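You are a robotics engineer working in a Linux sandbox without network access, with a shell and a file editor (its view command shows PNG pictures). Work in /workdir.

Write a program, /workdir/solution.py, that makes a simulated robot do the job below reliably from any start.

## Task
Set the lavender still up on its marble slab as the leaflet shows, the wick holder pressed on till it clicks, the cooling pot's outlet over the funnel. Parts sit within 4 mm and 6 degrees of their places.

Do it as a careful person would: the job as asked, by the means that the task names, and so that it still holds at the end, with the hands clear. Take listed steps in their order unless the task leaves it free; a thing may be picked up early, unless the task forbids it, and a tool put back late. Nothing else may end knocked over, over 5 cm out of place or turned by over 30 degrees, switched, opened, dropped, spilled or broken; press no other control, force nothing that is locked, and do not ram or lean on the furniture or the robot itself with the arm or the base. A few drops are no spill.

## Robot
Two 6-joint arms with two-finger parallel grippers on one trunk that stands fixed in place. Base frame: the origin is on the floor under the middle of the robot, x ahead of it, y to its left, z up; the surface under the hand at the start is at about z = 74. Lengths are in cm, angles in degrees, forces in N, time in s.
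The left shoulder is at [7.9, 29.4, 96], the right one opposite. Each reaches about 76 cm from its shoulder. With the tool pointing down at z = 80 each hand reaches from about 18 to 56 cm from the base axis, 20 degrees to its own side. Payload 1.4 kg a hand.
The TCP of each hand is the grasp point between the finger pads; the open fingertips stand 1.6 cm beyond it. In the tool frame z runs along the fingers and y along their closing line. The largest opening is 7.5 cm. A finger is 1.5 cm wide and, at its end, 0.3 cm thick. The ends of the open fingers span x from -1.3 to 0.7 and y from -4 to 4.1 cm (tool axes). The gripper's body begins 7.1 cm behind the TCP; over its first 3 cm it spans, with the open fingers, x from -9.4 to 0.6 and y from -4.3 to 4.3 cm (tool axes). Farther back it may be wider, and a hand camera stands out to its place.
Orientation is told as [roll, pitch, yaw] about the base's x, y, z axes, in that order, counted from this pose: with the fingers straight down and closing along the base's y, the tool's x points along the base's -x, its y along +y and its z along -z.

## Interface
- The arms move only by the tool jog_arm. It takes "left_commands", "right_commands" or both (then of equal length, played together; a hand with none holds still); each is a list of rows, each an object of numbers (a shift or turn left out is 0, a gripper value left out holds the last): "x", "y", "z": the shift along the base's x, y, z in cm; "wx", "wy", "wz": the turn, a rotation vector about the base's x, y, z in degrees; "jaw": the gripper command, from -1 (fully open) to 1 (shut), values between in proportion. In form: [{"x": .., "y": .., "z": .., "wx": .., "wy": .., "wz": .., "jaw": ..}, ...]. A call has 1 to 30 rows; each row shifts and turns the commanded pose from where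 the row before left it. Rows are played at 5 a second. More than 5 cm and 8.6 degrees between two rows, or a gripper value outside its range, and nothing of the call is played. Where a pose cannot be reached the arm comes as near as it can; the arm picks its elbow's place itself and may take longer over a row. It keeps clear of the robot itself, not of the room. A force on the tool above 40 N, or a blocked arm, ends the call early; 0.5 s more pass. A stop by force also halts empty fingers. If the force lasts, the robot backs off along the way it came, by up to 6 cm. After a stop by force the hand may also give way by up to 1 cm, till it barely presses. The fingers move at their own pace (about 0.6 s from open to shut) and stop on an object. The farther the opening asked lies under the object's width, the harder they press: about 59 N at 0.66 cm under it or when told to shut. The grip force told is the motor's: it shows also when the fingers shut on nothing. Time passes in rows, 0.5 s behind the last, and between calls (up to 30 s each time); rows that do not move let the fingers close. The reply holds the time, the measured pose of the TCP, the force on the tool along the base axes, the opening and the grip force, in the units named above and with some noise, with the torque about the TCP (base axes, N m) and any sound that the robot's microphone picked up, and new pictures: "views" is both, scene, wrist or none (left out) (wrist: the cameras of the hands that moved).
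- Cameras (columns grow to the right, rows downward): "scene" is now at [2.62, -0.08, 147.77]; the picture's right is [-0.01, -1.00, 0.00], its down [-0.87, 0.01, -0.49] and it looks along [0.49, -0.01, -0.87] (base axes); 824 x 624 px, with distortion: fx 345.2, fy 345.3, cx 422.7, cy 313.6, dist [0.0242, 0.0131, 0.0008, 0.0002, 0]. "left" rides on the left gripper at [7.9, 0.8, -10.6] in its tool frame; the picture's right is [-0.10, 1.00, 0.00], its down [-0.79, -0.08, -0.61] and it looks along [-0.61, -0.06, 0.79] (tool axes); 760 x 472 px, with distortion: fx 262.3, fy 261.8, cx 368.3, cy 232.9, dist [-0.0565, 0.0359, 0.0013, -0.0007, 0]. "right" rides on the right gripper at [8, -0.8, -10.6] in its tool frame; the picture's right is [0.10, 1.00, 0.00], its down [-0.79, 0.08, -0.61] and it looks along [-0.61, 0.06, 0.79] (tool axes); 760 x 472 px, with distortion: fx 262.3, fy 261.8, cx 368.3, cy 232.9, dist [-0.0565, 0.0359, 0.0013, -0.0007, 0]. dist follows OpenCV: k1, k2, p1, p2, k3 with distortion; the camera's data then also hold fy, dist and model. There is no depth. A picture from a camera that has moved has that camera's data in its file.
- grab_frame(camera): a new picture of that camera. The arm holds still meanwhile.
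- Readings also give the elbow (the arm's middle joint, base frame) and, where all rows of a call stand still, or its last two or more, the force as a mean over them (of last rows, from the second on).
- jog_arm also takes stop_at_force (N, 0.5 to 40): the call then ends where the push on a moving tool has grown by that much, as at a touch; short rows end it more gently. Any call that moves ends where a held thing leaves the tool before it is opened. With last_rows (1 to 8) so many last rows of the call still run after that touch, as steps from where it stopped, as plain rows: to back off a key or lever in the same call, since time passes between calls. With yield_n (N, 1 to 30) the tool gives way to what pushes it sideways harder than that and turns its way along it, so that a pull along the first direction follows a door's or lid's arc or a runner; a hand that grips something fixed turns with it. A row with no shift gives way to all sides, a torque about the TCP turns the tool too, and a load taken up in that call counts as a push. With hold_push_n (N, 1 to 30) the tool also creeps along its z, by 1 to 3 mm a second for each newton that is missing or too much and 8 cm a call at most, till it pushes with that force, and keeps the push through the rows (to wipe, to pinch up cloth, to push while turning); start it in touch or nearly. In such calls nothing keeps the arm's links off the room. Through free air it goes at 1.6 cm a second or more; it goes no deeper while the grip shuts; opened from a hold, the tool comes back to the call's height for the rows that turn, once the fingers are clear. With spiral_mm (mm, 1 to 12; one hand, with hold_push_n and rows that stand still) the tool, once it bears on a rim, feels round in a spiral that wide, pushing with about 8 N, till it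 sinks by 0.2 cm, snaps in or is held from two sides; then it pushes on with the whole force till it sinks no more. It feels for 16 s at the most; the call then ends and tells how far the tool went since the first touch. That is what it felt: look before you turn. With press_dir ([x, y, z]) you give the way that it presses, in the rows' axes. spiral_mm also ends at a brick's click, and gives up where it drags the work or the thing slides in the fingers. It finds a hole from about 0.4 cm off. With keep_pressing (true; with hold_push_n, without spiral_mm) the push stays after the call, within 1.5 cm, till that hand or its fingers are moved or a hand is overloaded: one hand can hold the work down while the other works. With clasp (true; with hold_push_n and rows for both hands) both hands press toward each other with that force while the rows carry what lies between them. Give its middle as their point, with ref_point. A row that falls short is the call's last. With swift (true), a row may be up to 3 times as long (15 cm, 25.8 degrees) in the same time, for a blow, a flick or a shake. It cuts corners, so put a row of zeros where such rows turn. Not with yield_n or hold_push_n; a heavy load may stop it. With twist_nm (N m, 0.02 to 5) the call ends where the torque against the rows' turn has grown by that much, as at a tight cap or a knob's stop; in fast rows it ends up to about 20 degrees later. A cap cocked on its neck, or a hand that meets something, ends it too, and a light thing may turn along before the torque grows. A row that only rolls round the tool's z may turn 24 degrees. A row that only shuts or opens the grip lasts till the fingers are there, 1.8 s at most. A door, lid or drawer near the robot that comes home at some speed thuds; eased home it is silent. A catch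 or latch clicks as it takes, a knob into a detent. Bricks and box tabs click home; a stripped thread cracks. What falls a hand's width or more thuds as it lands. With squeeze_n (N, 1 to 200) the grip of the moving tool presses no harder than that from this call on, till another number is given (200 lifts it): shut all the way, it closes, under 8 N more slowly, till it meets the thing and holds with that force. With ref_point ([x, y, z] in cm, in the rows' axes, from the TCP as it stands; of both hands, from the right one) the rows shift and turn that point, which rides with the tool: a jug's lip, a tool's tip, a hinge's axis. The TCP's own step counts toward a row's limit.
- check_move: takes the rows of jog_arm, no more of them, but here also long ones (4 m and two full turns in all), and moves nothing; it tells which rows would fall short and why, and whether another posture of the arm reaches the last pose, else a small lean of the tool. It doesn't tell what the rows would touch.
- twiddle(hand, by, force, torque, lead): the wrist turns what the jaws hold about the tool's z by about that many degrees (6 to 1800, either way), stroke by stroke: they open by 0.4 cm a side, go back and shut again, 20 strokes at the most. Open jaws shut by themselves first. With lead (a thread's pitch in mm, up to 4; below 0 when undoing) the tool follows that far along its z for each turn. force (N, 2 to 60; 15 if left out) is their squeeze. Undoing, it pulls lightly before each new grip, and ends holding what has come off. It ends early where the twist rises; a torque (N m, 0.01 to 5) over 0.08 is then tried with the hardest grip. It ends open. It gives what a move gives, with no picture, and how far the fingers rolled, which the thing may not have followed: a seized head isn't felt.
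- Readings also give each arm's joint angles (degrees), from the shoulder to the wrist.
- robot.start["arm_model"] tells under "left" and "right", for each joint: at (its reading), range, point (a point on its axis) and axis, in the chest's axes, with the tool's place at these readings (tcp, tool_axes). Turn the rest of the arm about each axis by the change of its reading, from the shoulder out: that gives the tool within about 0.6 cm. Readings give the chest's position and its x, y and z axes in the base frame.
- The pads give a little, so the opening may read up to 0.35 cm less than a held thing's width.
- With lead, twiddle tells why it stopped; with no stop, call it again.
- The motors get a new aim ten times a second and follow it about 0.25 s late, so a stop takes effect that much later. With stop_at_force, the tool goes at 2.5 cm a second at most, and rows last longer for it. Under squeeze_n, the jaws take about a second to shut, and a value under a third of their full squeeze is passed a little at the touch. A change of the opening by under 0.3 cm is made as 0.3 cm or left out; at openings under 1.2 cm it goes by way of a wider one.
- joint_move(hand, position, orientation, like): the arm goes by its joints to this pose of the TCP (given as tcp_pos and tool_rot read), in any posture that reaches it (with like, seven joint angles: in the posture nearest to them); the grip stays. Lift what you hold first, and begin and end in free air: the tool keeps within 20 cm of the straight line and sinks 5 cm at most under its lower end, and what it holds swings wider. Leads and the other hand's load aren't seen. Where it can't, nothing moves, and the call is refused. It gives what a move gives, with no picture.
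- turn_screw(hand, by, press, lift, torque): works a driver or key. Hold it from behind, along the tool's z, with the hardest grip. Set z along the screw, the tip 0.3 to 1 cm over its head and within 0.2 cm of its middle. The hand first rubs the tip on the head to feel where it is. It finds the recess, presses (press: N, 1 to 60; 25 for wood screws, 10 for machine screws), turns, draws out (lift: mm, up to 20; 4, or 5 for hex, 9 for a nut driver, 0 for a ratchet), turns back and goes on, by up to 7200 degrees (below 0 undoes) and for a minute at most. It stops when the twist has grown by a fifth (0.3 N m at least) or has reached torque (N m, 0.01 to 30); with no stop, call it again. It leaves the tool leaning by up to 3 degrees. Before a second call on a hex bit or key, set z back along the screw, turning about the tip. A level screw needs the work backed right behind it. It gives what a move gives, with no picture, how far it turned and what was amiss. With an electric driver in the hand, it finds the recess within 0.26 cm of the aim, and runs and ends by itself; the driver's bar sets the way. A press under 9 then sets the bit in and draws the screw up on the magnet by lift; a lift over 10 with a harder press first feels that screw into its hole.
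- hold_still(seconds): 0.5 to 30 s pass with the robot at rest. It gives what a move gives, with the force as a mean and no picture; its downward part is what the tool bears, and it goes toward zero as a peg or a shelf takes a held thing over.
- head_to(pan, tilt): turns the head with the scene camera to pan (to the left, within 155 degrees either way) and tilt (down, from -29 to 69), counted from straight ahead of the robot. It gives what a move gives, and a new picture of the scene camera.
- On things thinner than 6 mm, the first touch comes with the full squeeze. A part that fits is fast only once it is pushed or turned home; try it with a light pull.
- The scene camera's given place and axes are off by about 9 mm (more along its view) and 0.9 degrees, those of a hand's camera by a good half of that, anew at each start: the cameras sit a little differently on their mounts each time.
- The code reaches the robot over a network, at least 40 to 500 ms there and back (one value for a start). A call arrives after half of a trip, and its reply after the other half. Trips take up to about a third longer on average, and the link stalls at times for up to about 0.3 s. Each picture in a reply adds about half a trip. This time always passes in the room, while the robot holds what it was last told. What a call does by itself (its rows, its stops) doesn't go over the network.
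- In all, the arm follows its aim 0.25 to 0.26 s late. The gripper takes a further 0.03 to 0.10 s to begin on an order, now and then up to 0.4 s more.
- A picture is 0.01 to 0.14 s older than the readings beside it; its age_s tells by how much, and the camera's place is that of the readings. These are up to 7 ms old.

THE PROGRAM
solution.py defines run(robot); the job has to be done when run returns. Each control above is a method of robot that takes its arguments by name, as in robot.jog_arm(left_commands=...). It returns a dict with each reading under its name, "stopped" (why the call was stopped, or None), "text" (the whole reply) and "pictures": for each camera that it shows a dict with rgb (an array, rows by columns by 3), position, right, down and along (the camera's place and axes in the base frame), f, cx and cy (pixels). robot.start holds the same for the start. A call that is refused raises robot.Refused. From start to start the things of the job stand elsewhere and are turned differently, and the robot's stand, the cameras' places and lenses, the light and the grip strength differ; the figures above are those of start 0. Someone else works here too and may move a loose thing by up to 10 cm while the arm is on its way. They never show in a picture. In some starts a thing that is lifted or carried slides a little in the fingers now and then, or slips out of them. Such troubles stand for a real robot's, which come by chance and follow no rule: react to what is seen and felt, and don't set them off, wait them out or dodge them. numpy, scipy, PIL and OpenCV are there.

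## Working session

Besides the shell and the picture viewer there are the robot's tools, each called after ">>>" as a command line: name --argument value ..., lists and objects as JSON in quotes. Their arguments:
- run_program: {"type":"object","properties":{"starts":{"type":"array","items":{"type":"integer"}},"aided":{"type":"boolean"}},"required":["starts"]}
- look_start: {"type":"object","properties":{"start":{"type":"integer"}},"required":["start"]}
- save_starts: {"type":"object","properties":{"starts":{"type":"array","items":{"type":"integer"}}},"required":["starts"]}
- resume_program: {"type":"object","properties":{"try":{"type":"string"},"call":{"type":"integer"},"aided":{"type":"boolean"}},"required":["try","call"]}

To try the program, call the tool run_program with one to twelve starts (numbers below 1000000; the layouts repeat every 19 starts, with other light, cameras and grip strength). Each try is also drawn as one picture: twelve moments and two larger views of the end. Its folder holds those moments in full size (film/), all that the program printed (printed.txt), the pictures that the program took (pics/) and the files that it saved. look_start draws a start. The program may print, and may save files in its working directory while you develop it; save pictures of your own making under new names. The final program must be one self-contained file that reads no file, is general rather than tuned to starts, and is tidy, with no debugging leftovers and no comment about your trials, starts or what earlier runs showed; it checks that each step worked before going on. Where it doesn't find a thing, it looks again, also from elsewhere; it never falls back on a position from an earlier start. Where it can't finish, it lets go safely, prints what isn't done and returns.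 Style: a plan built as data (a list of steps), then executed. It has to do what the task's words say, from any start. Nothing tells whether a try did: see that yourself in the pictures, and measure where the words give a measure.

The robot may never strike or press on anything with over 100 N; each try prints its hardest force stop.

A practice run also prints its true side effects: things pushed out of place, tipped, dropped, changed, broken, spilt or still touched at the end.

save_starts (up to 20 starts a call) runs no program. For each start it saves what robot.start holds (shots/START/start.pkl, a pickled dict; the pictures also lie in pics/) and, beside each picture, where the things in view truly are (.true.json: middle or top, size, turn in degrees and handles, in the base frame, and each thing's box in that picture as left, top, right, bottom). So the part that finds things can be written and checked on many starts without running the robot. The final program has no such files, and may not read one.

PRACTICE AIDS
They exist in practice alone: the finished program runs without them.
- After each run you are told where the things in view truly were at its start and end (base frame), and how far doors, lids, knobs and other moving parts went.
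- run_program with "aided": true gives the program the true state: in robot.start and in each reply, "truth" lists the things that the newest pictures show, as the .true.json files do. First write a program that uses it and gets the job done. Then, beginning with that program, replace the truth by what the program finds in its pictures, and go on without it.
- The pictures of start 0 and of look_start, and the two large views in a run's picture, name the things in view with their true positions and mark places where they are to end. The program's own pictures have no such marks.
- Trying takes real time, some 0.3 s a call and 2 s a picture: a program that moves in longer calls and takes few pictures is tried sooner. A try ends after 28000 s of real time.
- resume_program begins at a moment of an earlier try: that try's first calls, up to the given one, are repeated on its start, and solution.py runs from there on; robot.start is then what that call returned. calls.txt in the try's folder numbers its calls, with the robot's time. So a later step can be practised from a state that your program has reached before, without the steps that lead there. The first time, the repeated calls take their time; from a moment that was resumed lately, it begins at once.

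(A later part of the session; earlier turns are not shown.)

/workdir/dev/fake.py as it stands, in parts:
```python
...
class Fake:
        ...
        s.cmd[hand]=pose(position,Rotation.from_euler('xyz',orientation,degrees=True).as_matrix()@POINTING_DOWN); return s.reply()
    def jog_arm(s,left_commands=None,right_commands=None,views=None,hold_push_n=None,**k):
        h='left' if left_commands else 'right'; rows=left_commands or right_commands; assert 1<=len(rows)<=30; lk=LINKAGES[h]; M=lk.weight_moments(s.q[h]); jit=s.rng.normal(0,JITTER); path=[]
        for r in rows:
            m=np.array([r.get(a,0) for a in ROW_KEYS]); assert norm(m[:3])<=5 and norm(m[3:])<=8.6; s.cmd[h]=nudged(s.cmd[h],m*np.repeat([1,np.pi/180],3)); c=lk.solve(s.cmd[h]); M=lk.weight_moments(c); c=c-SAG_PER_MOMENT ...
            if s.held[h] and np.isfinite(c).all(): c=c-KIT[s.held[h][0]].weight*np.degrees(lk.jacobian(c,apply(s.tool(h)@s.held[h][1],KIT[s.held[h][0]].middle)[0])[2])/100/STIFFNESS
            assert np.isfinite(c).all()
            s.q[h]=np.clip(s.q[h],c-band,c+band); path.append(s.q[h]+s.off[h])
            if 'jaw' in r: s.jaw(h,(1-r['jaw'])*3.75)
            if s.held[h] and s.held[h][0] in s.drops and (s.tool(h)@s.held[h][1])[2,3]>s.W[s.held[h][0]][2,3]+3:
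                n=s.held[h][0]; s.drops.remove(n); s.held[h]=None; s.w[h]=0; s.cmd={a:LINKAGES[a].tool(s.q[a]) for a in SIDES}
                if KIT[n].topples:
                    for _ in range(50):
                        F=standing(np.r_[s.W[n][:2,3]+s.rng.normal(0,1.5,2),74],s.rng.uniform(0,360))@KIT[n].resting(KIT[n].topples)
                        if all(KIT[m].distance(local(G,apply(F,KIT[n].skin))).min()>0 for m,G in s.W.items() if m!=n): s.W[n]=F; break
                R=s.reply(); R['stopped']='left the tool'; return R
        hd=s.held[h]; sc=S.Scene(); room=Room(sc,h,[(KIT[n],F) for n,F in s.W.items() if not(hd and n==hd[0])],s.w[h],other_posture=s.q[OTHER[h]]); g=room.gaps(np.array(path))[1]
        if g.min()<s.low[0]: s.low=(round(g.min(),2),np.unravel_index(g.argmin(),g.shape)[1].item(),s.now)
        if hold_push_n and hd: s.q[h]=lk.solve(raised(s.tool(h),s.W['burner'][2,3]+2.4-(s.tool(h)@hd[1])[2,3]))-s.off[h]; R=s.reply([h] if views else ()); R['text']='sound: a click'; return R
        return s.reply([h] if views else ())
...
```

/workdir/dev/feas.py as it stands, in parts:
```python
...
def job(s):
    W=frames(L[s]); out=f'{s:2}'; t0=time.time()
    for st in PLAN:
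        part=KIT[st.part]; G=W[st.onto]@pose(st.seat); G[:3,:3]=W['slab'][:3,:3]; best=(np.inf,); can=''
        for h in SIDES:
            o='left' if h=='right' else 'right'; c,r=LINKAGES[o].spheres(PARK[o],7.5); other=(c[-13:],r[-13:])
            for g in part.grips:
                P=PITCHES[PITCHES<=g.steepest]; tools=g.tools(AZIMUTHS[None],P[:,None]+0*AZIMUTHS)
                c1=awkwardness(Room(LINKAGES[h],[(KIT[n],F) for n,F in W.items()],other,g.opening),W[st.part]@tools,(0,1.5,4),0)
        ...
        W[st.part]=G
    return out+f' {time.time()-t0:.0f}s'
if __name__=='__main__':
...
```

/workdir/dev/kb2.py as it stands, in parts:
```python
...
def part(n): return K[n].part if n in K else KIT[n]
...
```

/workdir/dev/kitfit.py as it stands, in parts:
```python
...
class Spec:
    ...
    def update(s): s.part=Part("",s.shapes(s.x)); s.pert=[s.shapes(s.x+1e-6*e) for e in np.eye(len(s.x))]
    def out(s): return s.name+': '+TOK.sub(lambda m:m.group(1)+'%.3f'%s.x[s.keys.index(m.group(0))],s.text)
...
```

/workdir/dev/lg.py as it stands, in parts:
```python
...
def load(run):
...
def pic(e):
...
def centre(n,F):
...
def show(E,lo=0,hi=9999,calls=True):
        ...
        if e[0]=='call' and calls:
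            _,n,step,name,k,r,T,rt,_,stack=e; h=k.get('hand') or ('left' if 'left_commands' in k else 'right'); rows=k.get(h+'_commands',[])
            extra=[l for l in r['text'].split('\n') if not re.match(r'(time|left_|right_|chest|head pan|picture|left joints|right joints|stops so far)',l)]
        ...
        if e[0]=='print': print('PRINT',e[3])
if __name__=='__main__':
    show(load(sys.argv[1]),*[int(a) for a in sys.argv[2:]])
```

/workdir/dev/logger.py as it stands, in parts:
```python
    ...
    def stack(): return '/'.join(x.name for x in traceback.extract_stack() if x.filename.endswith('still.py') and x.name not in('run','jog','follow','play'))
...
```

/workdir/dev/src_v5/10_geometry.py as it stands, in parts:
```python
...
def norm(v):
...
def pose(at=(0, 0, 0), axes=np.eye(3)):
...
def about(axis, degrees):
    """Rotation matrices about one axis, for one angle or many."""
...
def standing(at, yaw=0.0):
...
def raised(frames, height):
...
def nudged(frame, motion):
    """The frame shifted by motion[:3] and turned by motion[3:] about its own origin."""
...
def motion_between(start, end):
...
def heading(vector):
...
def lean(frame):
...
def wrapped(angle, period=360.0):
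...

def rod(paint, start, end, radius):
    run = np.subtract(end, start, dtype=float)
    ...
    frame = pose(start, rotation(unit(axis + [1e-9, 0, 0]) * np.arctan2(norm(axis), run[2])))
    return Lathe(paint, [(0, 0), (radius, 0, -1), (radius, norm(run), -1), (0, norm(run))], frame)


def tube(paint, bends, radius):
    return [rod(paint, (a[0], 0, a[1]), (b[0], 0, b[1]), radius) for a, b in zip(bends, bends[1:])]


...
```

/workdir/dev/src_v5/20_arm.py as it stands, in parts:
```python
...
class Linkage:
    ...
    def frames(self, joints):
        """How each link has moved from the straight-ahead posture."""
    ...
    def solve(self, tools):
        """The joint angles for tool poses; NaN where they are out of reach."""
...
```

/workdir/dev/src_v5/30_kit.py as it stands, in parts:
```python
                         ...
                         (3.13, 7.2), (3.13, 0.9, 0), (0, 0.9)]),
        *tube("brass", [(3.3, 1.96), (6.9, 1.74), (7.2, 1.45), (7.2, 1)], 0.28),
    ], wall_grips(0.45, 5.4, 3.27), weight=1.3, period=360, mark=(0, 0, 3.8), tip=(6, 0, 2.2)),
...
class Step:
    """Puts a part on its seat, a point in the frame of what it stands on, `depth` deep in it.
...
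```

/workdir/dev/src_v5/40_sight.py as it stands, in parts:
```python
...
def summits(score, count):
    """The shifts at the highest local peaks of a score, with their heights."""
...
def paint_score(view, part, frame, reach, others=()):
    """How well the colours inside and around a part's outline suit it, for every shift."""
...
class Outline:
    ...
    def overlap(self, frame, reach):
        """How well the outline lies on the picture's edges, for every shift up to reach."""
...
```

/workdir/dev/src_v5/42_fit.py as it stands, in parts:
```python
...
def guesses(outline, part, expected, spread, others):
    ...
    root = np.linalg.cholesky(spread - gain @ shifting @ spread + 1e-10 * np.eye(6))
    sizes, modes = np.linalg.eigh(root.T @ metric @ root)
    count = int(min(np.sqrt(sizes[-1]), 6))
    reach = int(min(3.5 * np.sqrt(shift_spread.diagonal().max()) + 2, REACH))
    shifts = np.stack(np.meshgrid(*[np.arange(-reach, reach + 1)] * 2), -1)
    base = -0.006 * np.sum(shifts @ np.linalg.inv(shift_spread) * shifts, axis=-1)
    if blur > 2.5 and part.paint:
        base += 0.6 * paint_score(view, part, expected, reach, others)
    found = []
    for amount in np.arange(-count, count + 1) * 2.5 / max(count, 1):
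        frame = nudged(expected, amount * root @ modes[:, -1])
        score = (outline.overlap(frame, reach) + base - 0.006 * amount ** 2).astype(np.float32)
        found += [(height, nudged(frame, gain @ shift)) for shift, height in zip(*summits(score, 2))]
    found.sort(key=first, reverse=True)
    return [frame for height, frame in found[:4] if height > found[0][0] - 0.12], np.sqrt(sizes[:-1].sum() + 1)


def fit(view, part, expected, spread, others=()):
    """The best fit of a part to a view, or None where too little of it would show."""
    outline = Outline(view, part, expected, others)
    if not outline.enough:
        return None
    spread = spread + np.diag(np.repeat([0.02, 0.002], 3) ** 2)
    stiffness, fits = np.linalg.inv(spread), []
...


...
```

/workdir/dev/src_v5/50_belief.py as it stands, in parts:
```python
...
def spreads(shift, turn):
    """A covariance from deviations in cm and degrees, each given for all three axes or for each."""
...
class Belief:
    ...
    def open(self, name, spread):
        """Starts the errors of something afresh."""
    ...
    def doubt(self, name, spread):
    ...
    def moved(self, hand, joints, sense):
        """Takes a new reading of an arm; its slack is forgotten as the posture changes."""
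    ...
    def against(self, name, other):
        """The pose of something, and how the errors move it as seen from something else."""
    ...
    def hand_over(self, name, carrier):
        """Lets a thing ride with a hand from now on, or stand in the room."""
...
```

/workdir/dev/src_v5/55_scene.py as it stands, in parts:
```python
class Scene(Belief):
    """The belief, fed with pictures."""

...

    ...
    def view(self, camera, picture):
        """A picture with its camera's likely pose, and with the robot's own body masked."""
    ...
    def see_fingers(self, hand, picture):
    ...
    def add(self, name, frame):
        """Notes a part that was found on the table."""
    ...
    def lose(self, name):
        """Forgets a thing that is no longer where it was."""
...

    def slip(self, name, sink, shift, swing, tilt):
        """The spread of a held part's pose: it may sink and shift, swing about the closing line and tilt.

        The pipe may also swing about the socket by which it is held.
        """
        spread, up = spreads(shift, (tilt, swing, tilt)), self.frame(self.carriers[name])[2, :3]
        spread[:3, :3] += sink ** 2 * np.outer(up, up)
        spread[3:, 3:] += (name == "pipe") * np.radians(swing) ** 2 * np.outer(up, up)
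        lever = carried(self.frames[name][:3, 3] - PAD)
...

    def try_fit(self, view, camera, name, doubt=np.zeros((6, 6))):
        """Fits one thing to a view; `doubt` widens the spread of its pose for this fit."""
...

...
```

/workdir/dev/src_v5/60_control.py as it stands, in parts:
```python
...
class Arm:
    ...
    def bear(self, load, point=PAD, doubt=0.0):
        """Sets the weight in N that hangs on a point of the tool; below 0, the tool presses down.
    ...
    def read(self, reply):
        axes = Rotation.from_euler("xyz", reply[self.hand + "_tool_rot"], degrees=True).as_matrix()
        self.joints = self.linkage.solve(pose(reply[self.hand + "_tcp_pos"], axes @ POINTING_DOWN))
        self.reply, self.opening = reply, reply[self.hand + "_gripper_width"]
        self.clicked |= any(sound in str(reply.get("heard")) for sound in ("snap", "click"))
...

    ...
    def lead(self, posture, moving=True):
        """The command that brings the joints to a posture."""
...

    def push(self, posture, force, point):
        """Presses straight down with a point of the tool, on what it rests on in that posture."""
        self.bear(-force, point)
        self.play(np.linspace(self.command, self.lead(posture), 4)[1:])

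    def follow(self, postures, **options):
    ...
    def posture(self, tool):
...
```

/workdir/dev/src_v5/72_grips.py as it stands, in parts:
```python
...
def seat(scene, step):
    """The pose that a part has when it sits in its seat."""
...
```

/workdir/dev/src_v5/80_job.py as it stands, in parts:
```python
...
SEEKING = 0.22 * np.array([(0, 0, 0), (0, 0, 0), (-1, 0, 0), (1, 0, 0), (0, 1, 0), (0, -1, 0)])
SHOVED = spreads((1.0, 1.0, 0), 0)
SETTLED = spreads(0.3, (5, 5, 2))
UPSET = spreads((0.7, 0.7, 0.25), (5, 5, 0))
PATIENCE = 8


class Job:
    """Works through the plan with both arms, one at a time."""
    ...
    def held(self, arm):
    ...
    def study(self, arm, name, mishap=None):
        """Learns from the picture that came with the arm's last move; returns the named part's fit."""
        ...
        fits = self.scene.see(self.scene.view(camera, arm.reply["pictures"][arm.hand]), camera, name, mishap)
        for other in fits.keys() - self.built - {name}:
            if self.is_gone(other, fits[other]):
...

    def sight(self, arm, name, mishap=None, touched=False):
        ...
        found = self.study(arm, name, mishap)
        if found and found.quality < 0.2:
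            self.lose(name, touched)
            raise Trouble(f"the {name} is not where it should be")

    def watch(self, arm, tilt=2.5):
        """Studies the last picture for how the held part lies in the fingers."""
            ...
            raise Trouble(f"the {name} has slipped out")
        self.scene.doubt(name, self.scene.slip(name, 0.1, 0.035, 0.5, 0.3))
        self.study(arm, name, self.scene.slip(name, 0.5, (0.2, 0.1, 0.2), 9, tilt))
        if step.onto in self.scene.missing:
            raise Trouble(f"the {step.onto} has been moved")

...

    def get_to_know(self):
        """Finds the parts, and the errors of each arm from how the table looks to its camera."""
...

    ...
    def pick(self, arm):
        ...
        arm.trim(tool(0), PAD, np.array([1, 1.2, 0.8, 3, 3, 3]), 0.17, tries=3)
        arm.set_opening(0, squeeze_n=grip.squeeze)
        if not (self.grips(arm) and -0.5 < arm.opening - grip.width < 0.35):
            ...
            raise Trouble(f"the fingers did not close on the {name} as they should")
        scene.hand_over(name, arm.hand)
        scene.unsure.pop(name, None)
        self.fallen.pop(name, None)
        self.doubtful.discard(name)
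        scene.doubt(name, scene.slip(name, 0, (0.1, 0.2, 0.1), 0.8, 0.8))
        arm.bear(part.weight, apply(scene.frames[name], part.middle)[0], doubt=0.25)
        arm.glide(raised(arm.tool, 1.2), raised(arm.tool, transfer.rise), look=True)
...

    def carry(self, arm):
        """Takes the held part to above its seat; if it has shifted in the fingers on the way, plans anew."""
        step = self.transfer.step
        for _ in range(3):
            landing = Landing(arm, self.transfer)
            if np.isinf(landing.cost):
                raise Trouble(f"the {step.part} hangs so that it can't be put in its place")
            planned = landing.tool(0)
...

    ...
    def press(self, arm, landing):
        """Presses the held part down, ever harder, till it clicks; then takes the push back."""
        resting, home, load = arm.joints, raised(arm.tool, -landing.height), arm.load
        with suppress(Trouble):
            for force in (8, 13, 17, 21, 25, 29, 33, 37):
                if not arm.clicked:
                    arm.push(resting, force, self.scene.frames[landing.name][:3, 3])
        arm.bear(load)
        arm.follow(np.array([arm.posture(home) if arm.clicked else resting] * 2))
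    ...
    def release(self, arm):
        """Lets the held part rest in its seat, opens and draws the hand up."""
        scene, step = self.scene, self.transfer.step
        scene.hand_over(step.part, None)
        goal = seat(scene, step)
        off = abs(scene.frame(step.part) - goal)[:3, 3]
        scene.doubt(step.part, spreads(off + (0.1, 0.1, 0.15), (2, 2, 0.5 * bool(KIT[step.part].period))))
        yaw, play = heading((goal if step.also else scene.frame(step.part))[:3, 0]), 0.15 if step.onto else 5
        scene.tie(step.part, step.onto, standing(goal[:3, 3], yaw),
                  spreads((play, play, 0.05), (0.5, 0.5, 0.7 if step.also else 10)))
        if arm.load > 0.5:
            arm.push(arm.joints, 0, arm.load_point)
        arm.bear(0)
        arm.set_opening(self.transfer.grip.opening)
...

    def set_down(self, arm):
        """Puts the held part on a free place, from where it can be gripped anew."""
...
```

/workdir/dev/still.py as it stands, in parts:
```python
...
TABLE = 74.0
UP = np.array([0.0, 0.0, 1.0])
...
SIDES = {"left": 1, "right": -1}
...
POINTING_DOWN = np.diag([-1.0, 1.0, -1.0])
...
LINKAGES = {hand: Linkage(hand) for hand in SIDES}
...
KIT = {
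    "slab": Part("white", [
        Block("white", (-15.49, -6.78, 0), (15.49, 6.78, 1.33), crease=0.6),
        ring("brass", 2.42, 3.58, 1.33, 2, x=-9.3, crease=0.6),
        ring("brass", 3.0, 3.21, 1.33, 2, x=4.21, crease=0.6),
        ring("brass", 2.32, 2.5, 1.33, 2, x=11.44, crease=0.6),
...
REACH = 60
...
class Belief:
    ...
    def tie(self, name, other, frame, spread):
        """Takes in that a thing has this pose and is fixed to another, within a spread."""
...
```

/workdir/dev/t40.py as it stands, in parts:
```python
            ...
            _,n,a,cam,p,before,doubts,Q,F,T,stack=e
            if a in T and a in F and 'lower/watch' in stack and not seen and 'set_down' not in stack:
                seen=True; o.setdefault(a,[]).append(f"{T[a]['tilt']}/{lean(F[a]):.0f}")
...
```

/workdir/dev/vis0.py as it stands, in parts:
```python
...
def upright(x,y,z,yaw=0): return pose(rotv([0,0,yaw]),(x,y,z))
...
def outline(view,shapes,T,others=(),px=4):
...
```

View /workdir/pics/a.png

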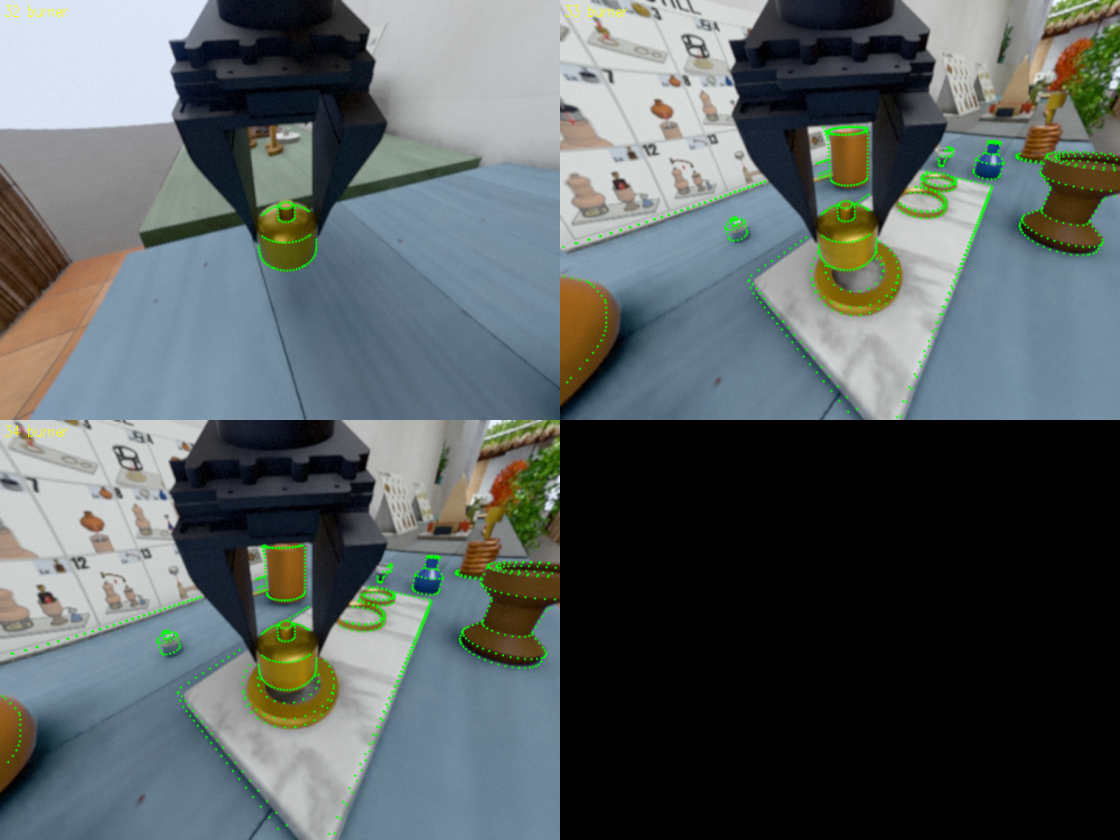

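```bash
cd /workdir/dev && export OMP_NUM_THREADS=1 OPENBLAS_NUM_THREADS=1; python - <<'E'
import re
p='src/42_fit.py'; s=open(p).read()
a=s.index("    sizes, modes = np.linalg.eigh(root.T @ metric @ root)"); b=s.index("def fit(view")
s=s[:a]+'''    sizes, modes = np.linalg.eigh(root.T @ metric @ root)
    reach = int(min(3.5 * np.sqrt(shift_spread.diagonal().max()) + 2, REACH))
    shifts = np.stack(np.meshgrid(*[np.arange(-reach, reach + 1)] * 2), -1)
    base = -0.006 * np.sum(shifts @ np.linalg.inv(shift_spread) * shifts, axis=-1)
    if blur > 2.5 and part.paint:
        base += 0.6 * paint_score(view, part, expected, reach, others)

    def tried(amounts):
        frame = nudged(expected, root @ amounts)
        score = (outline.overlap(frame, reach) + base - 0.006 * amounts @ amounts).astype(np.float32)
        return [(height, nudged(frame, gain @ shift), amounts) for shift, height in zip(*summits(score, 2))]

    found = tried(np.zeros(6))
    for mode in modes.T[:-4:-1]:
        count = int(min(np.percentile(abs(jacobian @ root @ mode), 95) * 1.2, 8))
        best = max(found, key=first)[2]
        found += [each for k in range(-count, count + 1) if k for each in tried(best + 3 * k / count * mode)]
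    found.sort(key=first, reverse=True)
    return [frame for height, frame, _ in found[:4] if height > found[0][0] - 0.12], np.sqrt(sizes[:-1].sum() + 1)


'''+s[b:]
open(p,'w').write(s)
p='src/10_geometry.py'; s=open(p).read()
s=s.replace("def rod(paint, start, end, radius):","def rod(paint, start, end, radius, clarity=1.0):").replace("(0, norm(run))], frame)","(0, norm(run))], frame, clarity)")
s=s.replace("def tube(paint, bends, radius):","def tube(paint, bends, radius, clarity=1.0):").replace("(b[0], 0, b[1]), radius) for","(b[0], 0, b[1]), radius, clarity) for")
open(p,'w').write(s)
p='src/30_kit.py'; s=open(p).read()
s=s.replace("(7.2, 1)], 0.28),","(7.2, 1)], 0.28, clarity=2.5),")
open(p,'w').write(s)
E
./build.sh; python rp.py 027_start42 pot; cat > t42.py <<'E'
from lg import *
import time
E=load(sys.argv[1]); name=sys.argv[2]
for e in E:
    if e[0]=='see' and e[1] in map(int,sys.argv[3:]):
        sc=pickle.loads(e[5]); v=sc.view(e[3],pic(e)); F,sl=sc.against(name,e[3]); print(e[1],'spread',np.sqrt(np.diag(sl@sc.covariance@sl.T))*np.repeat([1,57.3],3))
        for d in(0,.3,.6,1.):
            t0=time.time(); f=sc.try_fit(v,e[3],name,spreads(d,2*d)); print('  doubt',d,'q',round(f.quality,2),'sur',round(f.surprise,1),motion_between(F,f.frame)*np.repeat([1,57.3],3),round(time.time()-t0,2))
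E
python t42.py 027_start48 slab 33 34 42 45;  python t42.py 027_start44 slab 39 40 47
```

```text
twist 0 tilt 0
  203 pick   err [0. 0. 0.] yaw  -2.0 tilt 3/2.9 q 0.59 
  205 carry  err [-0.02 -0.02  0.13] yaw  -1.5 tilt 4/3.2 q 0.63 base q 0.27
  206 lower  err [-0.05 -0.03  0.13] yaw  -1.6 tilt 4/3.2 q 0.64 base q 0.19
  213 lower  err [-0.02  0.01  0.06] yaw  -1.3 tilt 3/2.6 q 0.67 base q 0.24
twist 6 tilt 0
  203 pick   err [0. 0. 0.] yaw  -0.2 tilt 3/3.0 q 0.68 
  205 carry  err [-0.01 -0.03  0.14] yaw  -0.7 tilt 4/3.2 q 0.65 base q 0.25
  206 lower  err [-0.05 -0.03  0.13] yaw  -1.1 tilt 4/3.2 q 0.65 base q 0.19
  213 lower  err [-0.01  0.    0.07] yaw  -1.0 tilt 3/2.6 q 0.68 base q 0.24
twist 6 tilt 2.5
  203 pick   err [0. 0. 0.] yaw  -0.2 tilt 3/3.0 q 0.69 
  205 carry  err [-0.01 -0.03  0.14] yaw  -0.7 tilt 4/3.2 q 0.66 base q 0.25
  206 lower  err [-0.05 -0.03  0.13] yaw  -1.1 tilt 4/3.2 q 0.65 base q 0.19
  213 lower  err [-0.01  0.    0.07] yaw  -1.0 tilt 3/2.6 q 0.68 base q 0.24
twist 0 tilt 0
  267 pick   err [0. 0. 0.] yaw  -8.4 tilt 1/1.0 q 0.48 
  268 carry  err [-0.27 -0.1   0.04] yaw  -8.8 tilt 0/0.3 q 0.47 base q 0.54
  269 lower  err [-0.35 -0.06  0.02] yaw  -8.7 tilt 0/0.1 q 0.46 base q 0.58
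  275 lower  err [-0.18  0.05  0.05] yaw  -5.6 tilt 2/1.7 q 0.43 base q 0.25
twist 6 tilt 0
  267 pick   err [0. 0. 0.] yaw  -6.6 tilt 1/1.0 q 0.48 
  268 carry  err [-0.19 -0.1   0.03] yaw  -6.9 tilt 0/0.3 q 0.49 base q 0.54
  269 lower  err [-0.27 -0.06  0.02] yaw  -6.8 tilt 0/0.2 q 0.48 base q 0.58
  275 lower  err [-0.33  0.03  0.28] yaw  -6.7 tilt 2/0.4 q 0.28 base q 0.25
twist 6 tilt 2.5
  267 pick   err [0. 0. 0.] yaw  -5.4 tilt 1/1.5 q 0.49 
  268 carry  err [-0.15 -0.1   0.02] yaw  -6.0 tilt 0/0.4 q 0.50 base q 0.53
  269 lower  err [-0.24 -0.06  0.01] yaw  -6.1 tilt 0/0.3 q 0.49 base q 0.58
  275 lower  err [-0.27  0.03  0.13] yaw  -5.8 tilt 2/0.7 q 0.41 base q 0.25
33 spread [0.23 0.2  0.43 0.37 0.42 0.3 ]
  doubt 0 q 0.41 sur 12.6 [-0.04 -0.61  0.56 -0.93 -0.45 -0.04] 0.25
  doubt 0.3 q 0.42 sur 4.7 [-0.03 -0.62  0.56 -0.98 -0.33 -0.01] 0.15
  doubt 0.6 q 0.42 sur 1.8 [-0.13 -0.56  0.66 -0.7  -0.06  0.26] 0.19
  doubt 1.0 q 0.42 sur 0.8 [-0.14 -0.56  0.66 -0.69 -0.02  0.26] 0.28
34 spread [0.1  0.17 0.11 0.26 0.3  0.32]
  doubt 0 q 0.3 sur 6.4 [-0.14 -0.33 -0.11 -0.15  0.07  0.32] 0.18
  doubt 0.3 q 0.38 sur 3.3 [-0.14 -0.43 -0.24 -0.46  0.43  0.33] 0.2
  doubt 0.6 q 0.38 sur 1.1 [-0.14 -0.42 -0.23 -0.44  0.53  0.38] 0.18
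  doubt 1.0 q 0.38 sur 0.4 [-0.14 -0.42 -0.23 -0.45  0.57  0.37] 0.26
42 spread [0.13 0.16 0.11 0.21 0.25 0.29]
  doubt 0 q 0.39 sur 12.1 [-0.19 -0.37 -0.29 -0.26  0.34  0.18] 0.14
  doubt 0.3 q 0.41 sur 3.1 [-0.19 -0.36 -0.28 -0.22  0.59  0.23] 0.13
  doubt 0.6 q 0.42 sur 1.0 [-0.19 -0.36 -0.28 -0.22  0.67  0.24] 0.11
  doubt 1.0 q 0.41 sur 0.4 [-0.19 -0.36 -0.27 -0.21  0.7   0.24] 0.17
45 spread [0.17 0.17 0.22 0.29 0.33 0.28]
  doubt 0 q 0.44 sur 15.2 [-0.27 -0.31 -0.41 -0.29  0.41  0.01] 0.14
  doubt 0.3 q 0.47 sur 3.6 [-0.26 -0.34 -0.42 -0.36  0.41  0.  ] 0.08
  doubt 0.6 q 0.47 sur 1.1 [-0.26 -0.34 -0.42 -0.38  0.43 -0.  ] 0.1
  doubt 1.0 q 0.44 sur 0.7 [-0.41 -0.03 -0.2   0.01  1.48  0.29] 0.14
39 spread [0.29 0.21 0.44 0.4  0.53 0.3 ]
  doubt 0 q 0.5 sur 2.9 [ 0.1  -0.09  0.1   0.12  0.37  0.05] 0.19
  doubt 0.3 q 0.54 sur 1.1 [ 0.16 -0.11  0.11  0.13  0.52 -0.03] 0.07
  doubt 0.6 q 0.56 sur 0.5 [ 0.23 -0.14  0.1   0.07  0.64 -0.08] 0.09
  doubt 1.0 q 0.57 sur 0.2 [ 0.24 -0.15  0.09  0.02  0.66 -0.07] 0.11
40 spread [0.1  0.09 0.09 0.18 0.23 0.23]
  doubt 0 q 0.47 sur 4.6 [-0.1   0.02 -0.06  0.19  0.51  0.03] 0.12
  doubt 0.3 q 0.62 sur 1.8 [ 0.02 -0.03 -0.07  0.06  0.84  0.05] 0.07
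  doubt 0.6 q 0.61 sur 0.5 [ 0.02 -0.03 -0.07  0.06  0.86  0.04] 0.09
  doubt 1.0 q 0.61 sur 0.2 [ 0.02 -0.03 -0.07  0.07  0.86  0.04] 0.14
47 spread [0.09 0.08 0.07 0.18 0.2  0.24]
  doubt 0 q 0.54 sur 2.7 [-0.03 -0.1   0.03 -0.05  0.24  0.1 ] 0.13
  doubt 0.3 q 0.62 sur 1.0 [ 0.12 -0.18  0.04 -0.02  0.45  0.13] 0.08
  doubt 0.6 q 0.61 sur 0.3 [ 0.12 -0.18  0.04 -0.03  0.45  0.12] 0.1
  doubt 1.0 q 0.62 sur 0.1 [ 0.12 -0.18  0.04 -0.03  0.46  0.13] 0.14
```

```bash
cd /workdir/dev && export OMP_NUM_THREADS=1 OPENBLAS_NUM_THREADS=1; python - <<'E'
def sub(p,*pairs):
    s=open(p).read()
    for a,b in pairs:
        assert s.count(a)==1,(p,a,s.count(a)); s=s.replace(a,b)
    open(p,'w').write(s)
sub('src/55_scene.py',
('''    def slip(self, name, sink, shift, swing, tilt):
        """The spread of a held part's pose: it may sink and shift, swing about the closing line and tilt.

        The pipe may also swing about the socket by which it is held.
        """
''','''    def slip(self, name, sink, shift, swing, tilt, twist):
        """The spread of a held part that may sink, shift, swing about the closing line, tilt, and twist about the upright."""
'''),
('''(name == "pipe") * np.radians(swing) ** 2''','''np.radians(twist) ** 2'''),
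('''    def try_fit(self''','''    def gripped(self, name, hand, grip):
        """Notes that the fingers have closed on a part, which they may have turned to suit their pads."""
        self.hand_over(name, hand)
        self.unsure.pop(name, None)
        tilt = 2.0 if grip.beside else 0.8
        self.doubt(name, self.slip(name, 0, (0.1, 0.2, 0.1), tilt, tilt, 6 * bool(KIT[name].period)))

    def seated(self, step, goal):
        """Notes that a part was let go in its seat, where it rights itself."""
        self.hand_over(step.part, None)
        off = abs(self.frame(step.part) - goal)[:3, 3]
        self.doubt(step.part, spreads(off + (0.1, 0.1, 0.15), (2, 2, 3 * bool(KIT[step.part].period))))
        yaw, play = heading((goal if step.also else self.frame(step.part))[:3, 0]), 0.15 if step.onto else 5
        self.tie(step.part, step.onto, standing(goal[:3, 3], yaw), spreads((play, play, 0.05), (0.5, 0.5, 0.7 if step.also else 10)))

    def try_fit(self'''))
sub('src/80_job.py',
('''SHOVED = spreads((1.0, 1.0, 0), 0)''','''SHOVED = spreads((1.0, 1.0, 0), (0, 0, 3))'''),
('''        if found and found.quality < 0.2:
''','''        if found and found.quality < 0.2:
'''),
('''fits.keys() - self.built - {name}:''','''fits.keys() - self.built - {name, self.held(arm)}:'''),
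('''        self.scene.doubt(name, self.scene.slip(name, 0.1, 0.035, 0.5, 0.3))
        self.study(arm, name, self.scene.slip(name, 0.5, (0.2, 0.1, 0.2), 9, tilt))
''','''        twists = bool(KIT[name].period)
        self.scene.doubt(name, self.scene.slip(name, 0.1, 0.035, 0.5, 0.3, 0.7 * twists))
        self.study(arm, name, self.scene.slip(name, 0.5, (0.2, 0.1, 0.2), 9, tilt, 9 * twists))
'''),
('''        scene.hand_over(name, arm.hand)
        scene.unsure.pop(name, None)
''','''        scene.gripped(name, arm.hand, grip)
'''),
('''        scene.doubt(name, scene.slip(name, 0, (0.1, 0.2, 0.1), 0.8, 0.8))
''',''),
('''        scene, step = self.scene, self.transfer.step
        scene.hand_over(step.part, None)
        goal = seat(scene, step)
        off = abs(scene.frame(step.part) - goal)[:3, 3]
        scene.doubt(step.part, spreads(off + (0.1, 0.1, 0.15), (2, 2, 0.5 * bool(KIT[step.part].period))))
        yaw, play = heading((goal if step.also else scene.frame(step.part))[:3, 0]), 0.15 if step.onto else 5
        scene.tie(step.part, step.onto, standing(goal[:3, 3], yaw),
                  spreads((play, play, 0.05), (0.5, 0.5, 0.7 if step.also else 10)))
        if arm.load > 0.5:
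            arm.push(arm.joints, 0, arm.load_point)
''','''        step = self.transfer.step
        self.scene.seated(step, seat(self.scene, step))
        if arm.load > 0.5:
            arm.push(arm.joints, np.linspace(-arm.load, 0, 4)[1:], arm.load_point)
'''),
('''        """Presses the held part down, ever harder, till it clicks; then takes the push back."""
        resting, home, load = arm.joints, raised(arm.tool, -landing.height), arm.load
        with suppress(Trouble):
            for force in (8, 13, 17, 21, 25, 29, 33, 37):
                if not arm.clicked:
                    arm.push(resting, force, self.scene.frames[landing.name][:3, 3])
''','''        """Presses the held part down and eases off again, harder each time, till it clicks."""
        resting, home, load = arm.joints, raised(arm.tool, -landing.height), arm.load
        for force in PRESSES:
            with suppress(Trouble):
                if not arm.clicked:
                    arm.push(resting, 3 + (force - 3) * SWELL, landing.foot)
'''),
('''PATIENCE = 8
''','''# The forces of one press after another, and how each swells and ebbs from row to row.
PRESSES = (19, 25, 31, 37)
SWELL = np.r_[np.linspace(0.1, 1, 10), 1, 1, np.linspace(0.8, 0, 5)]
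PATIENCE = 8
'''))
sub('src/60_control.py',
('''    def push(self, posture, force, point):
        """Presses straight down with a point of the tool, on what it rests on in that posture."""
        self.bear(-force, point)
        self.play(np.linspace(self.command, self.lead(posture), 4)[1:])
''','''    def push(self, posture, forces, point):
        """Presses straight down with a point of the tool, one force a row, on what it rests on in that posture."""
        commands = []
        for force in forces:
            self.bear(-force, point)
            commands.append(self.lead(posture))
        self.play(commands)
'''))
E
./build.sh
cat > full.py <<'E'
"""open-loop replay of a logged run through the present vision code"""
from lg import *
import time,io,contextlib
from multiprocessing import Pool
class Stub:
    def __init__(s,hand): s.hand=hand; s.opening=9; s.reply=None
def truth_foot(n,t):
    c=np.array(t['centre'],float); return c
def replay(run):
    E=load(run); sees=[e for e in E if e[0]=='see']; old=pickle.loads(sees[0][5]); job=S.Job.__new__(S.Job); job.done=[]; job.fallen={}
    sc=job.scene=S.Scene(); sc.__dict__.update(old.__dict__); arms={h:Stub(h) for h in SIDES}; out=[]; t=None; t0=time.time(); sense={h:sc.postures[h][1] for h in SIDES}
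    fol={}
    for e in E:
        if e[0]=='follow': fol[e[1]]=e[3]
    slab=next(x[9]['slab'] for x in sees if 'slab' in x[9]); k=0; prev=''
    for e in E:
        if e[1]<sees[0][1]: continue
        if e[0]=='plan': t=job.transfer=e[3]; k=0
        if e[0]=='call' and e[1]>sees[0][1]:
            _,n,step,name,kw,r,T,rt,_,stack=e; h=kw.get('hand') or ('left' if 'left_commands' in kw else 'right' if 'right_commands' in kw else None)
            if h is None: continue
            if 'release' in stack and sc.carriers[t.step.part] and t.step.part in sc.things:
                st=S.Step(**{f:getattr(t.step,f) for f in S.Step.__dataclass_fields__})
                if 'set_down' in stack: st=S.Step(st.part,'',(*sc.frame(st.part)[:2,3],TABLE),.3)
                sc.seated(st,seat(sc,st))
            if n in fol: sense[h]=fol[n]['sense']
            axes=Rotation.from_euler('xyz',r[h+'_tool_rot'],degrees=True).as_matrix(); sc.moved(h,LINKAGES[h].solve(pose(r[h+'_tcp_pos'],axes@POINTING_DOWN)),sense[h]); sc.openings[h]=r[h+'_gripper_width']
            if 'squeeze_n' in kw and 'pick' in stack and t.step.part in sc.things: sc.gripped(t.step.part,h,t.grip)
        if e[0]=='see':
            _,n,step,cam,p,before,doubts,Q,F,T,stack=e; old=pickle.loads(before)
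            for a in list(sc.things):
                if a not in old.things or (sc.carriers[a] and not old.carriers[a]): sc.lose(a)
            for a in old.things:
                if a not in sc.things:
                    if old.carriers[a]: return run,out,'lost held '+a
                    sc.add(a,old.frame(a))
            h=cam.split()[0]; P=pic(e); fits={}
            if '/search' in stack:
                if 'get_to_know' in stack and cam!='head': sc.see_fingers(h,P)
                sc.see(sc.view(cam,P),cam); continue
            arm=arms[h]; arm.reply={'pictures':{h:P}}; name=t.step.part; job.is_gone=lambda n,f:False
            see=S.Scene.see
            def spy(s,*a,**kk): fits.update(see(s,*a,**kk)); return fits
            S.Scene.see=spy
            if 'watch' in stack:
                with suppress(Trouble): job.watch(arm,**({'tilt':6} if 'pick/watch' in stack else {}))
            elif 'pick/sight' in stack:
                k+=1
                if k==1: sc.doubt(name,S.SHOVED); job.study(arm,name)
                else: job.study(arm,name,S.SHOVED)
            elif 'place/sight' in stack: job.study(arm,name,S.SETTLED)
            elif doubts: job.study(arm,list(doubts)[0],S.UPSET)
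            S.Scene.see=see
            ref=t.step.onto; kind=stack.split('/')[-3]+'/'+stack.split('/')[-2]
            if kind=='lower/watch' and prev==kind: kind='seat'
            prev=kind
            if 'place' in stack and 'set_down' not in stack and name in T and (ref in T or ref=='slab') and ref in sc.things and name in sc.things:
                Tr=T.get(ref,slab); row=[]
                for G in ({a:sc.frame(a) for a in(name,ref,'slab')},F):
                    W=about(UP,slab['yaw']-heading(G['slab'][:3,0])); err=W@(centre(name,G[name])-centre(ref,G[ref]))-(np.array(T[name]['centre'])-Tr['centre'])
                    ye=wrapped(heading(G[name][:3,0])-heading(G['slab'][:3,0])-T[name]['yaw']+slab['yaw'],KIT[name].period or 1e-6)
                    row.append(np.r_[err,ye,lean(G[name])-T[name]['tilt']])
                out.append((run,n,name,kind,row[0],row[1],[fits[a].quality if a in fits else np.nan for a in(name,ref)],[Q.get(a,(np.nan,))[0] for a in(name,ref)]))
    return run,out,f'{time.time()-t0:.0f}s'
def safe(run):
    try: return replay(run)
    except Exception:
        import traceback; return run,[],traceback.format_exc()
def report(rows,label=''):
    for j,tag in((4,'new'),(5,'log')):
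        A=np.array([r[j] for r in rows]); xy=norm(A[:,:2]); q=np.array([r[j+2] for r in rows])
        print(f'{label:14}{tag} n {len(A)} xy med {np.median(xy):.3f} p90 {np.percentile(xy,90):.3f} >.25 {(xy>.25).sum():2} | z med {np.median(abs(A[:,2])):.3f} p90 {np.percentile(abs(A[:,2]),90):.3f} >.25 {(abs(A[:,2])>.25).sum():2} | yaw>3 {(abs(A[:,3])>3).sum():2} tilt>2.5 {(abs(A[:,4])>2.5).sum():2} q',np.nanmean(q,0))
if __name__=='__main__':
    tag=sys.argv[1]; runs=sys.argv[2:] or '027_start40 027_start42 019_start10 019_start3 027_start48 027_start44 019_start2 019_start5 020_start1'.split(); rows=[]
    with Pool(2) as p:
        for run,o,note in p.imap_unordered(safe,runs): print(run,len(o),note,flush=True); rows+=o
    pickle.dump(rows,open(f'full_{tag}.pkl','wb'))
    for kind in('carry/watch','lower/watch','seat','place/sight'): report([r for r in rows if r[3]==kind],kind)
E
time python full.py a 027_start48 027_start44
```

```text
027_start48 12 13s
027_start44 10 37s
carry/watch   new n 5 xy med 0.208 p90 5.099 >.25  2 | z med 0.109 p90 0.365 >.25  1 | yaw>3  0 tilt>2.5  0 q [0.33 0.48]
carry/watch   log n 5 xy med 0.221 p90 0.478 >.25  2 | z med 0.118 p90 0.305 >.25  1 | yaw>3  0 tilt>2.5  0 q [0.45 0.45]
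lower/watch   new n 6 xy med 0.216 p90 8.397 >.25  3 | z med 0.121 p90 0.452 >.25  2 | yaw>3  0 tilt>2.5  0 q [0.29 0.43]
lower/watch   log n 6 xy med 0.277 p90 0.457 >.25  3 | z med 0.079 p90 0.282 >.25  1 | yaw>3  0 tilt>2.5  0 q [0.45 0.45]
seat          new n 6 xy med 0.222 p90 8.349 >.25  3 | z med 0.090 p90 0.580 >.25  2 | yaw>3  0 tilt>2.5  0 q [0.31 0.43]
seat          log n 6 xy med 0.276 p90 0.494 >.25  4 | z med 0.093 p90 0.251 >.25  1 | yaw>3  0 tilt>2.5  0 q [0.49 0.45]
place/sight   new n 3 xy med 0.091 p90 0.380 >.25  1 | z med 0.050 p90 0.267 >.25  1 | yaw>3  0 tilt>2.5  1 q [0.43 0.54]
place/sight   log n 3 xy med 0.107 p90 0.375 >.25  1 | z med 0.054 p90 0.292 >.25  1 | yaw>3  0 tilt>2.5  0 q [0.42 0.48]
real	0m37.589s
user	0m47.937s
sys	0m2.456s
```

```bash
cd /workdir/dev && export OMP_NUM_THREADS=1 OPENBLAS_NUM_THREADS=1; cat > fs.py <<'E'
import pickle,sys,numpy as np
np.set_printoptions(precision=2,suppress=True,linewidth=200)
rows=pickle.load(open(f'full_{sys.argv[1]}.pkl','rb')); th=float(sys.argv[2]) if len(sys.argv)>2 else 0
for r in rows:
    if max(np.hypot(*r[4][:2]),abs(r[4][2]),abs(r[4][3])/12,abs(r[4][4])/10)>=th: print(r[0][:11],r[1],r[2][:6],r[3][:7],'new',r[4],np.array(r[6]),'log',r[5],np.array(r[7]))
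E
python fs.py a
```

```text
027_start48 33 burner carry/w new [ 0.16 -0.21 -0.13  0.   -0.49] [0.48 0.4 ] log [ 0.11 -0.52 -0.42  0.   -0.85] [0.5  0.28]
027_start48 34 burner lower/w new [ 0.13 -0.22 -0.1  -0.   -0.04] [0.48 0.38] log [ 0.05 -0.54 -0.4   0.   -0.46] [0.47 0.27]
027_start48 42 burner seat new [ 0.14 -0.22 -0.08  0.    0.39] [0.56 0.4 ] log [ 0.05 -0.55 -0.39 -0.    0.21] [0.59 0.28]
027_start48 45 burner place/s new [ 0.25 -0.38 -0.32  0.   -2.81] [0.36 0.45] log [ 0.19 -0.4  -0.35  0.   -2.46] [0.36 0.31]
027_start48 54 burner carry/w new [ 0.19  0.08 -0.11 -0.   -1.79] [0.5  0.45] log [ 0.2   0.09 -0.1  -0.   -1.81] [0.5  0.41]
027_start48 55 burner lower/w new [ 0.15  0.09 -0.07 -0.   -1.85] [0.41 0.42] log [ 0.15  0.09 -0.05  0.   -1.81] [0.42 0.41]
027_start48 62 burner seat new [ 0.18  0.05 -0.1   0.   -1.39] [0.51 0.47] log [ 0.18  0.05 -0.09  0.   -1.26] [0.52 0.45]
027_start48 65 burner place/s new [ 0.01  0.03 -0.04 -0.    0.02] [0.43 0.54] log [ 0.01  0.04 -0.04 -0.    0.01] [0.42 0.51]
027_start48 74 wick h carry/w new [-0.02  0.05  0.1   0.    0.22] [0.26 0.6 ] log [-0.09  0.13  0.13  0.    0.12] [0.32 0.57]
027_start48 75 wick h lower/w new [-0.03  0.05  0.14  0.    0.1 ] [0.34 0.57] log [-0.13  0.13  0.17  0.    0.11] [0.34 0.52]
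027_start48 82 wick h seat new [-0.07  0.13  0.02  0.   -0.29] [0.28 0.48] log [-0.16  0.22  0.04  0.   -0.34] [0.33 0.47]
027_start48 87 wick h attempt new [-0.45  0.36  1.02  0.   -6.8 ] [0.13 0.16] log [-0.53  0.45  1.04  0.   -6.92] [0.14 0.16]
027_start44 39 burner carry/w new [-3.48  7.56 -0.52  0.   -0.58] [0.06 0.44] log [ 0.31 -0.26 -0.12  0.   -0.64] [0.59 0.5 ]
027_start44 40 burner lower/w new [-3.42  7.66 -0.53 -0.   -0.54] [0.06 0.3 ] log [ 0.3  -0.22 -0.11 -0.   -0.41] [0.56 0.45]
027_start44 47 burner seat new [-3.31  7.63 -0.55  0.   -0.44] [0.08 0.42] log [ 0.38 -0.21 -0.11  0.   -0.41] [0.56 0.54]
027_start44 49 burner lower/w new [-3.43  7.67 -0.38 -0.    0.45] [0.09 0.4 ] log [ 0.34 -0.17 -0.01 -0.    0.18] [0.52 0.53]
027_start44 54 burner seat new [-3.55  7.59 -0.61 -0.   -0.24] [0.11 0.43] log [ 0.22 -0.18 -0.1  -0.   -0.09] [0.57 0.54]
027_start44 57 burner place/s new [ 0.08 -0.05 -0.05 -0.    0.09] [0.5  0.63] log [ 0.09 -0.05 -0.05 -0.    0.05] [0.49 0.62]
027_start44 64 wick h carry/w new [ 0.01  0.05  0.05 -0.    0.29] [0.33 0.51] log [ 0.09 -0.01  0.02 -0.    0.33] [0.35 0.5 ]
027_start44 65 wick h lower/w new [ 0.02  0.06  0.01 -0.    0.22] [0.36 0.52] log [ 0.09  0.01 -0.02  0.    0.17] [0.37 0.52]
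027_start44 73 wick h seat new [ 0.02 -0.02 -0.   -0.   -0.46] [0.33 0.39] log [ 0.1  -0.07 -0.02  0.   -0.52] [0.36 0.39]
027_start44 77 wick h attempt new [-0.29  0.27  0.16  0.   -0.1 ] [0.37 0.46] log [-0.21  0.23  0.14  0.   -0.09] [0.37 0.46]
```

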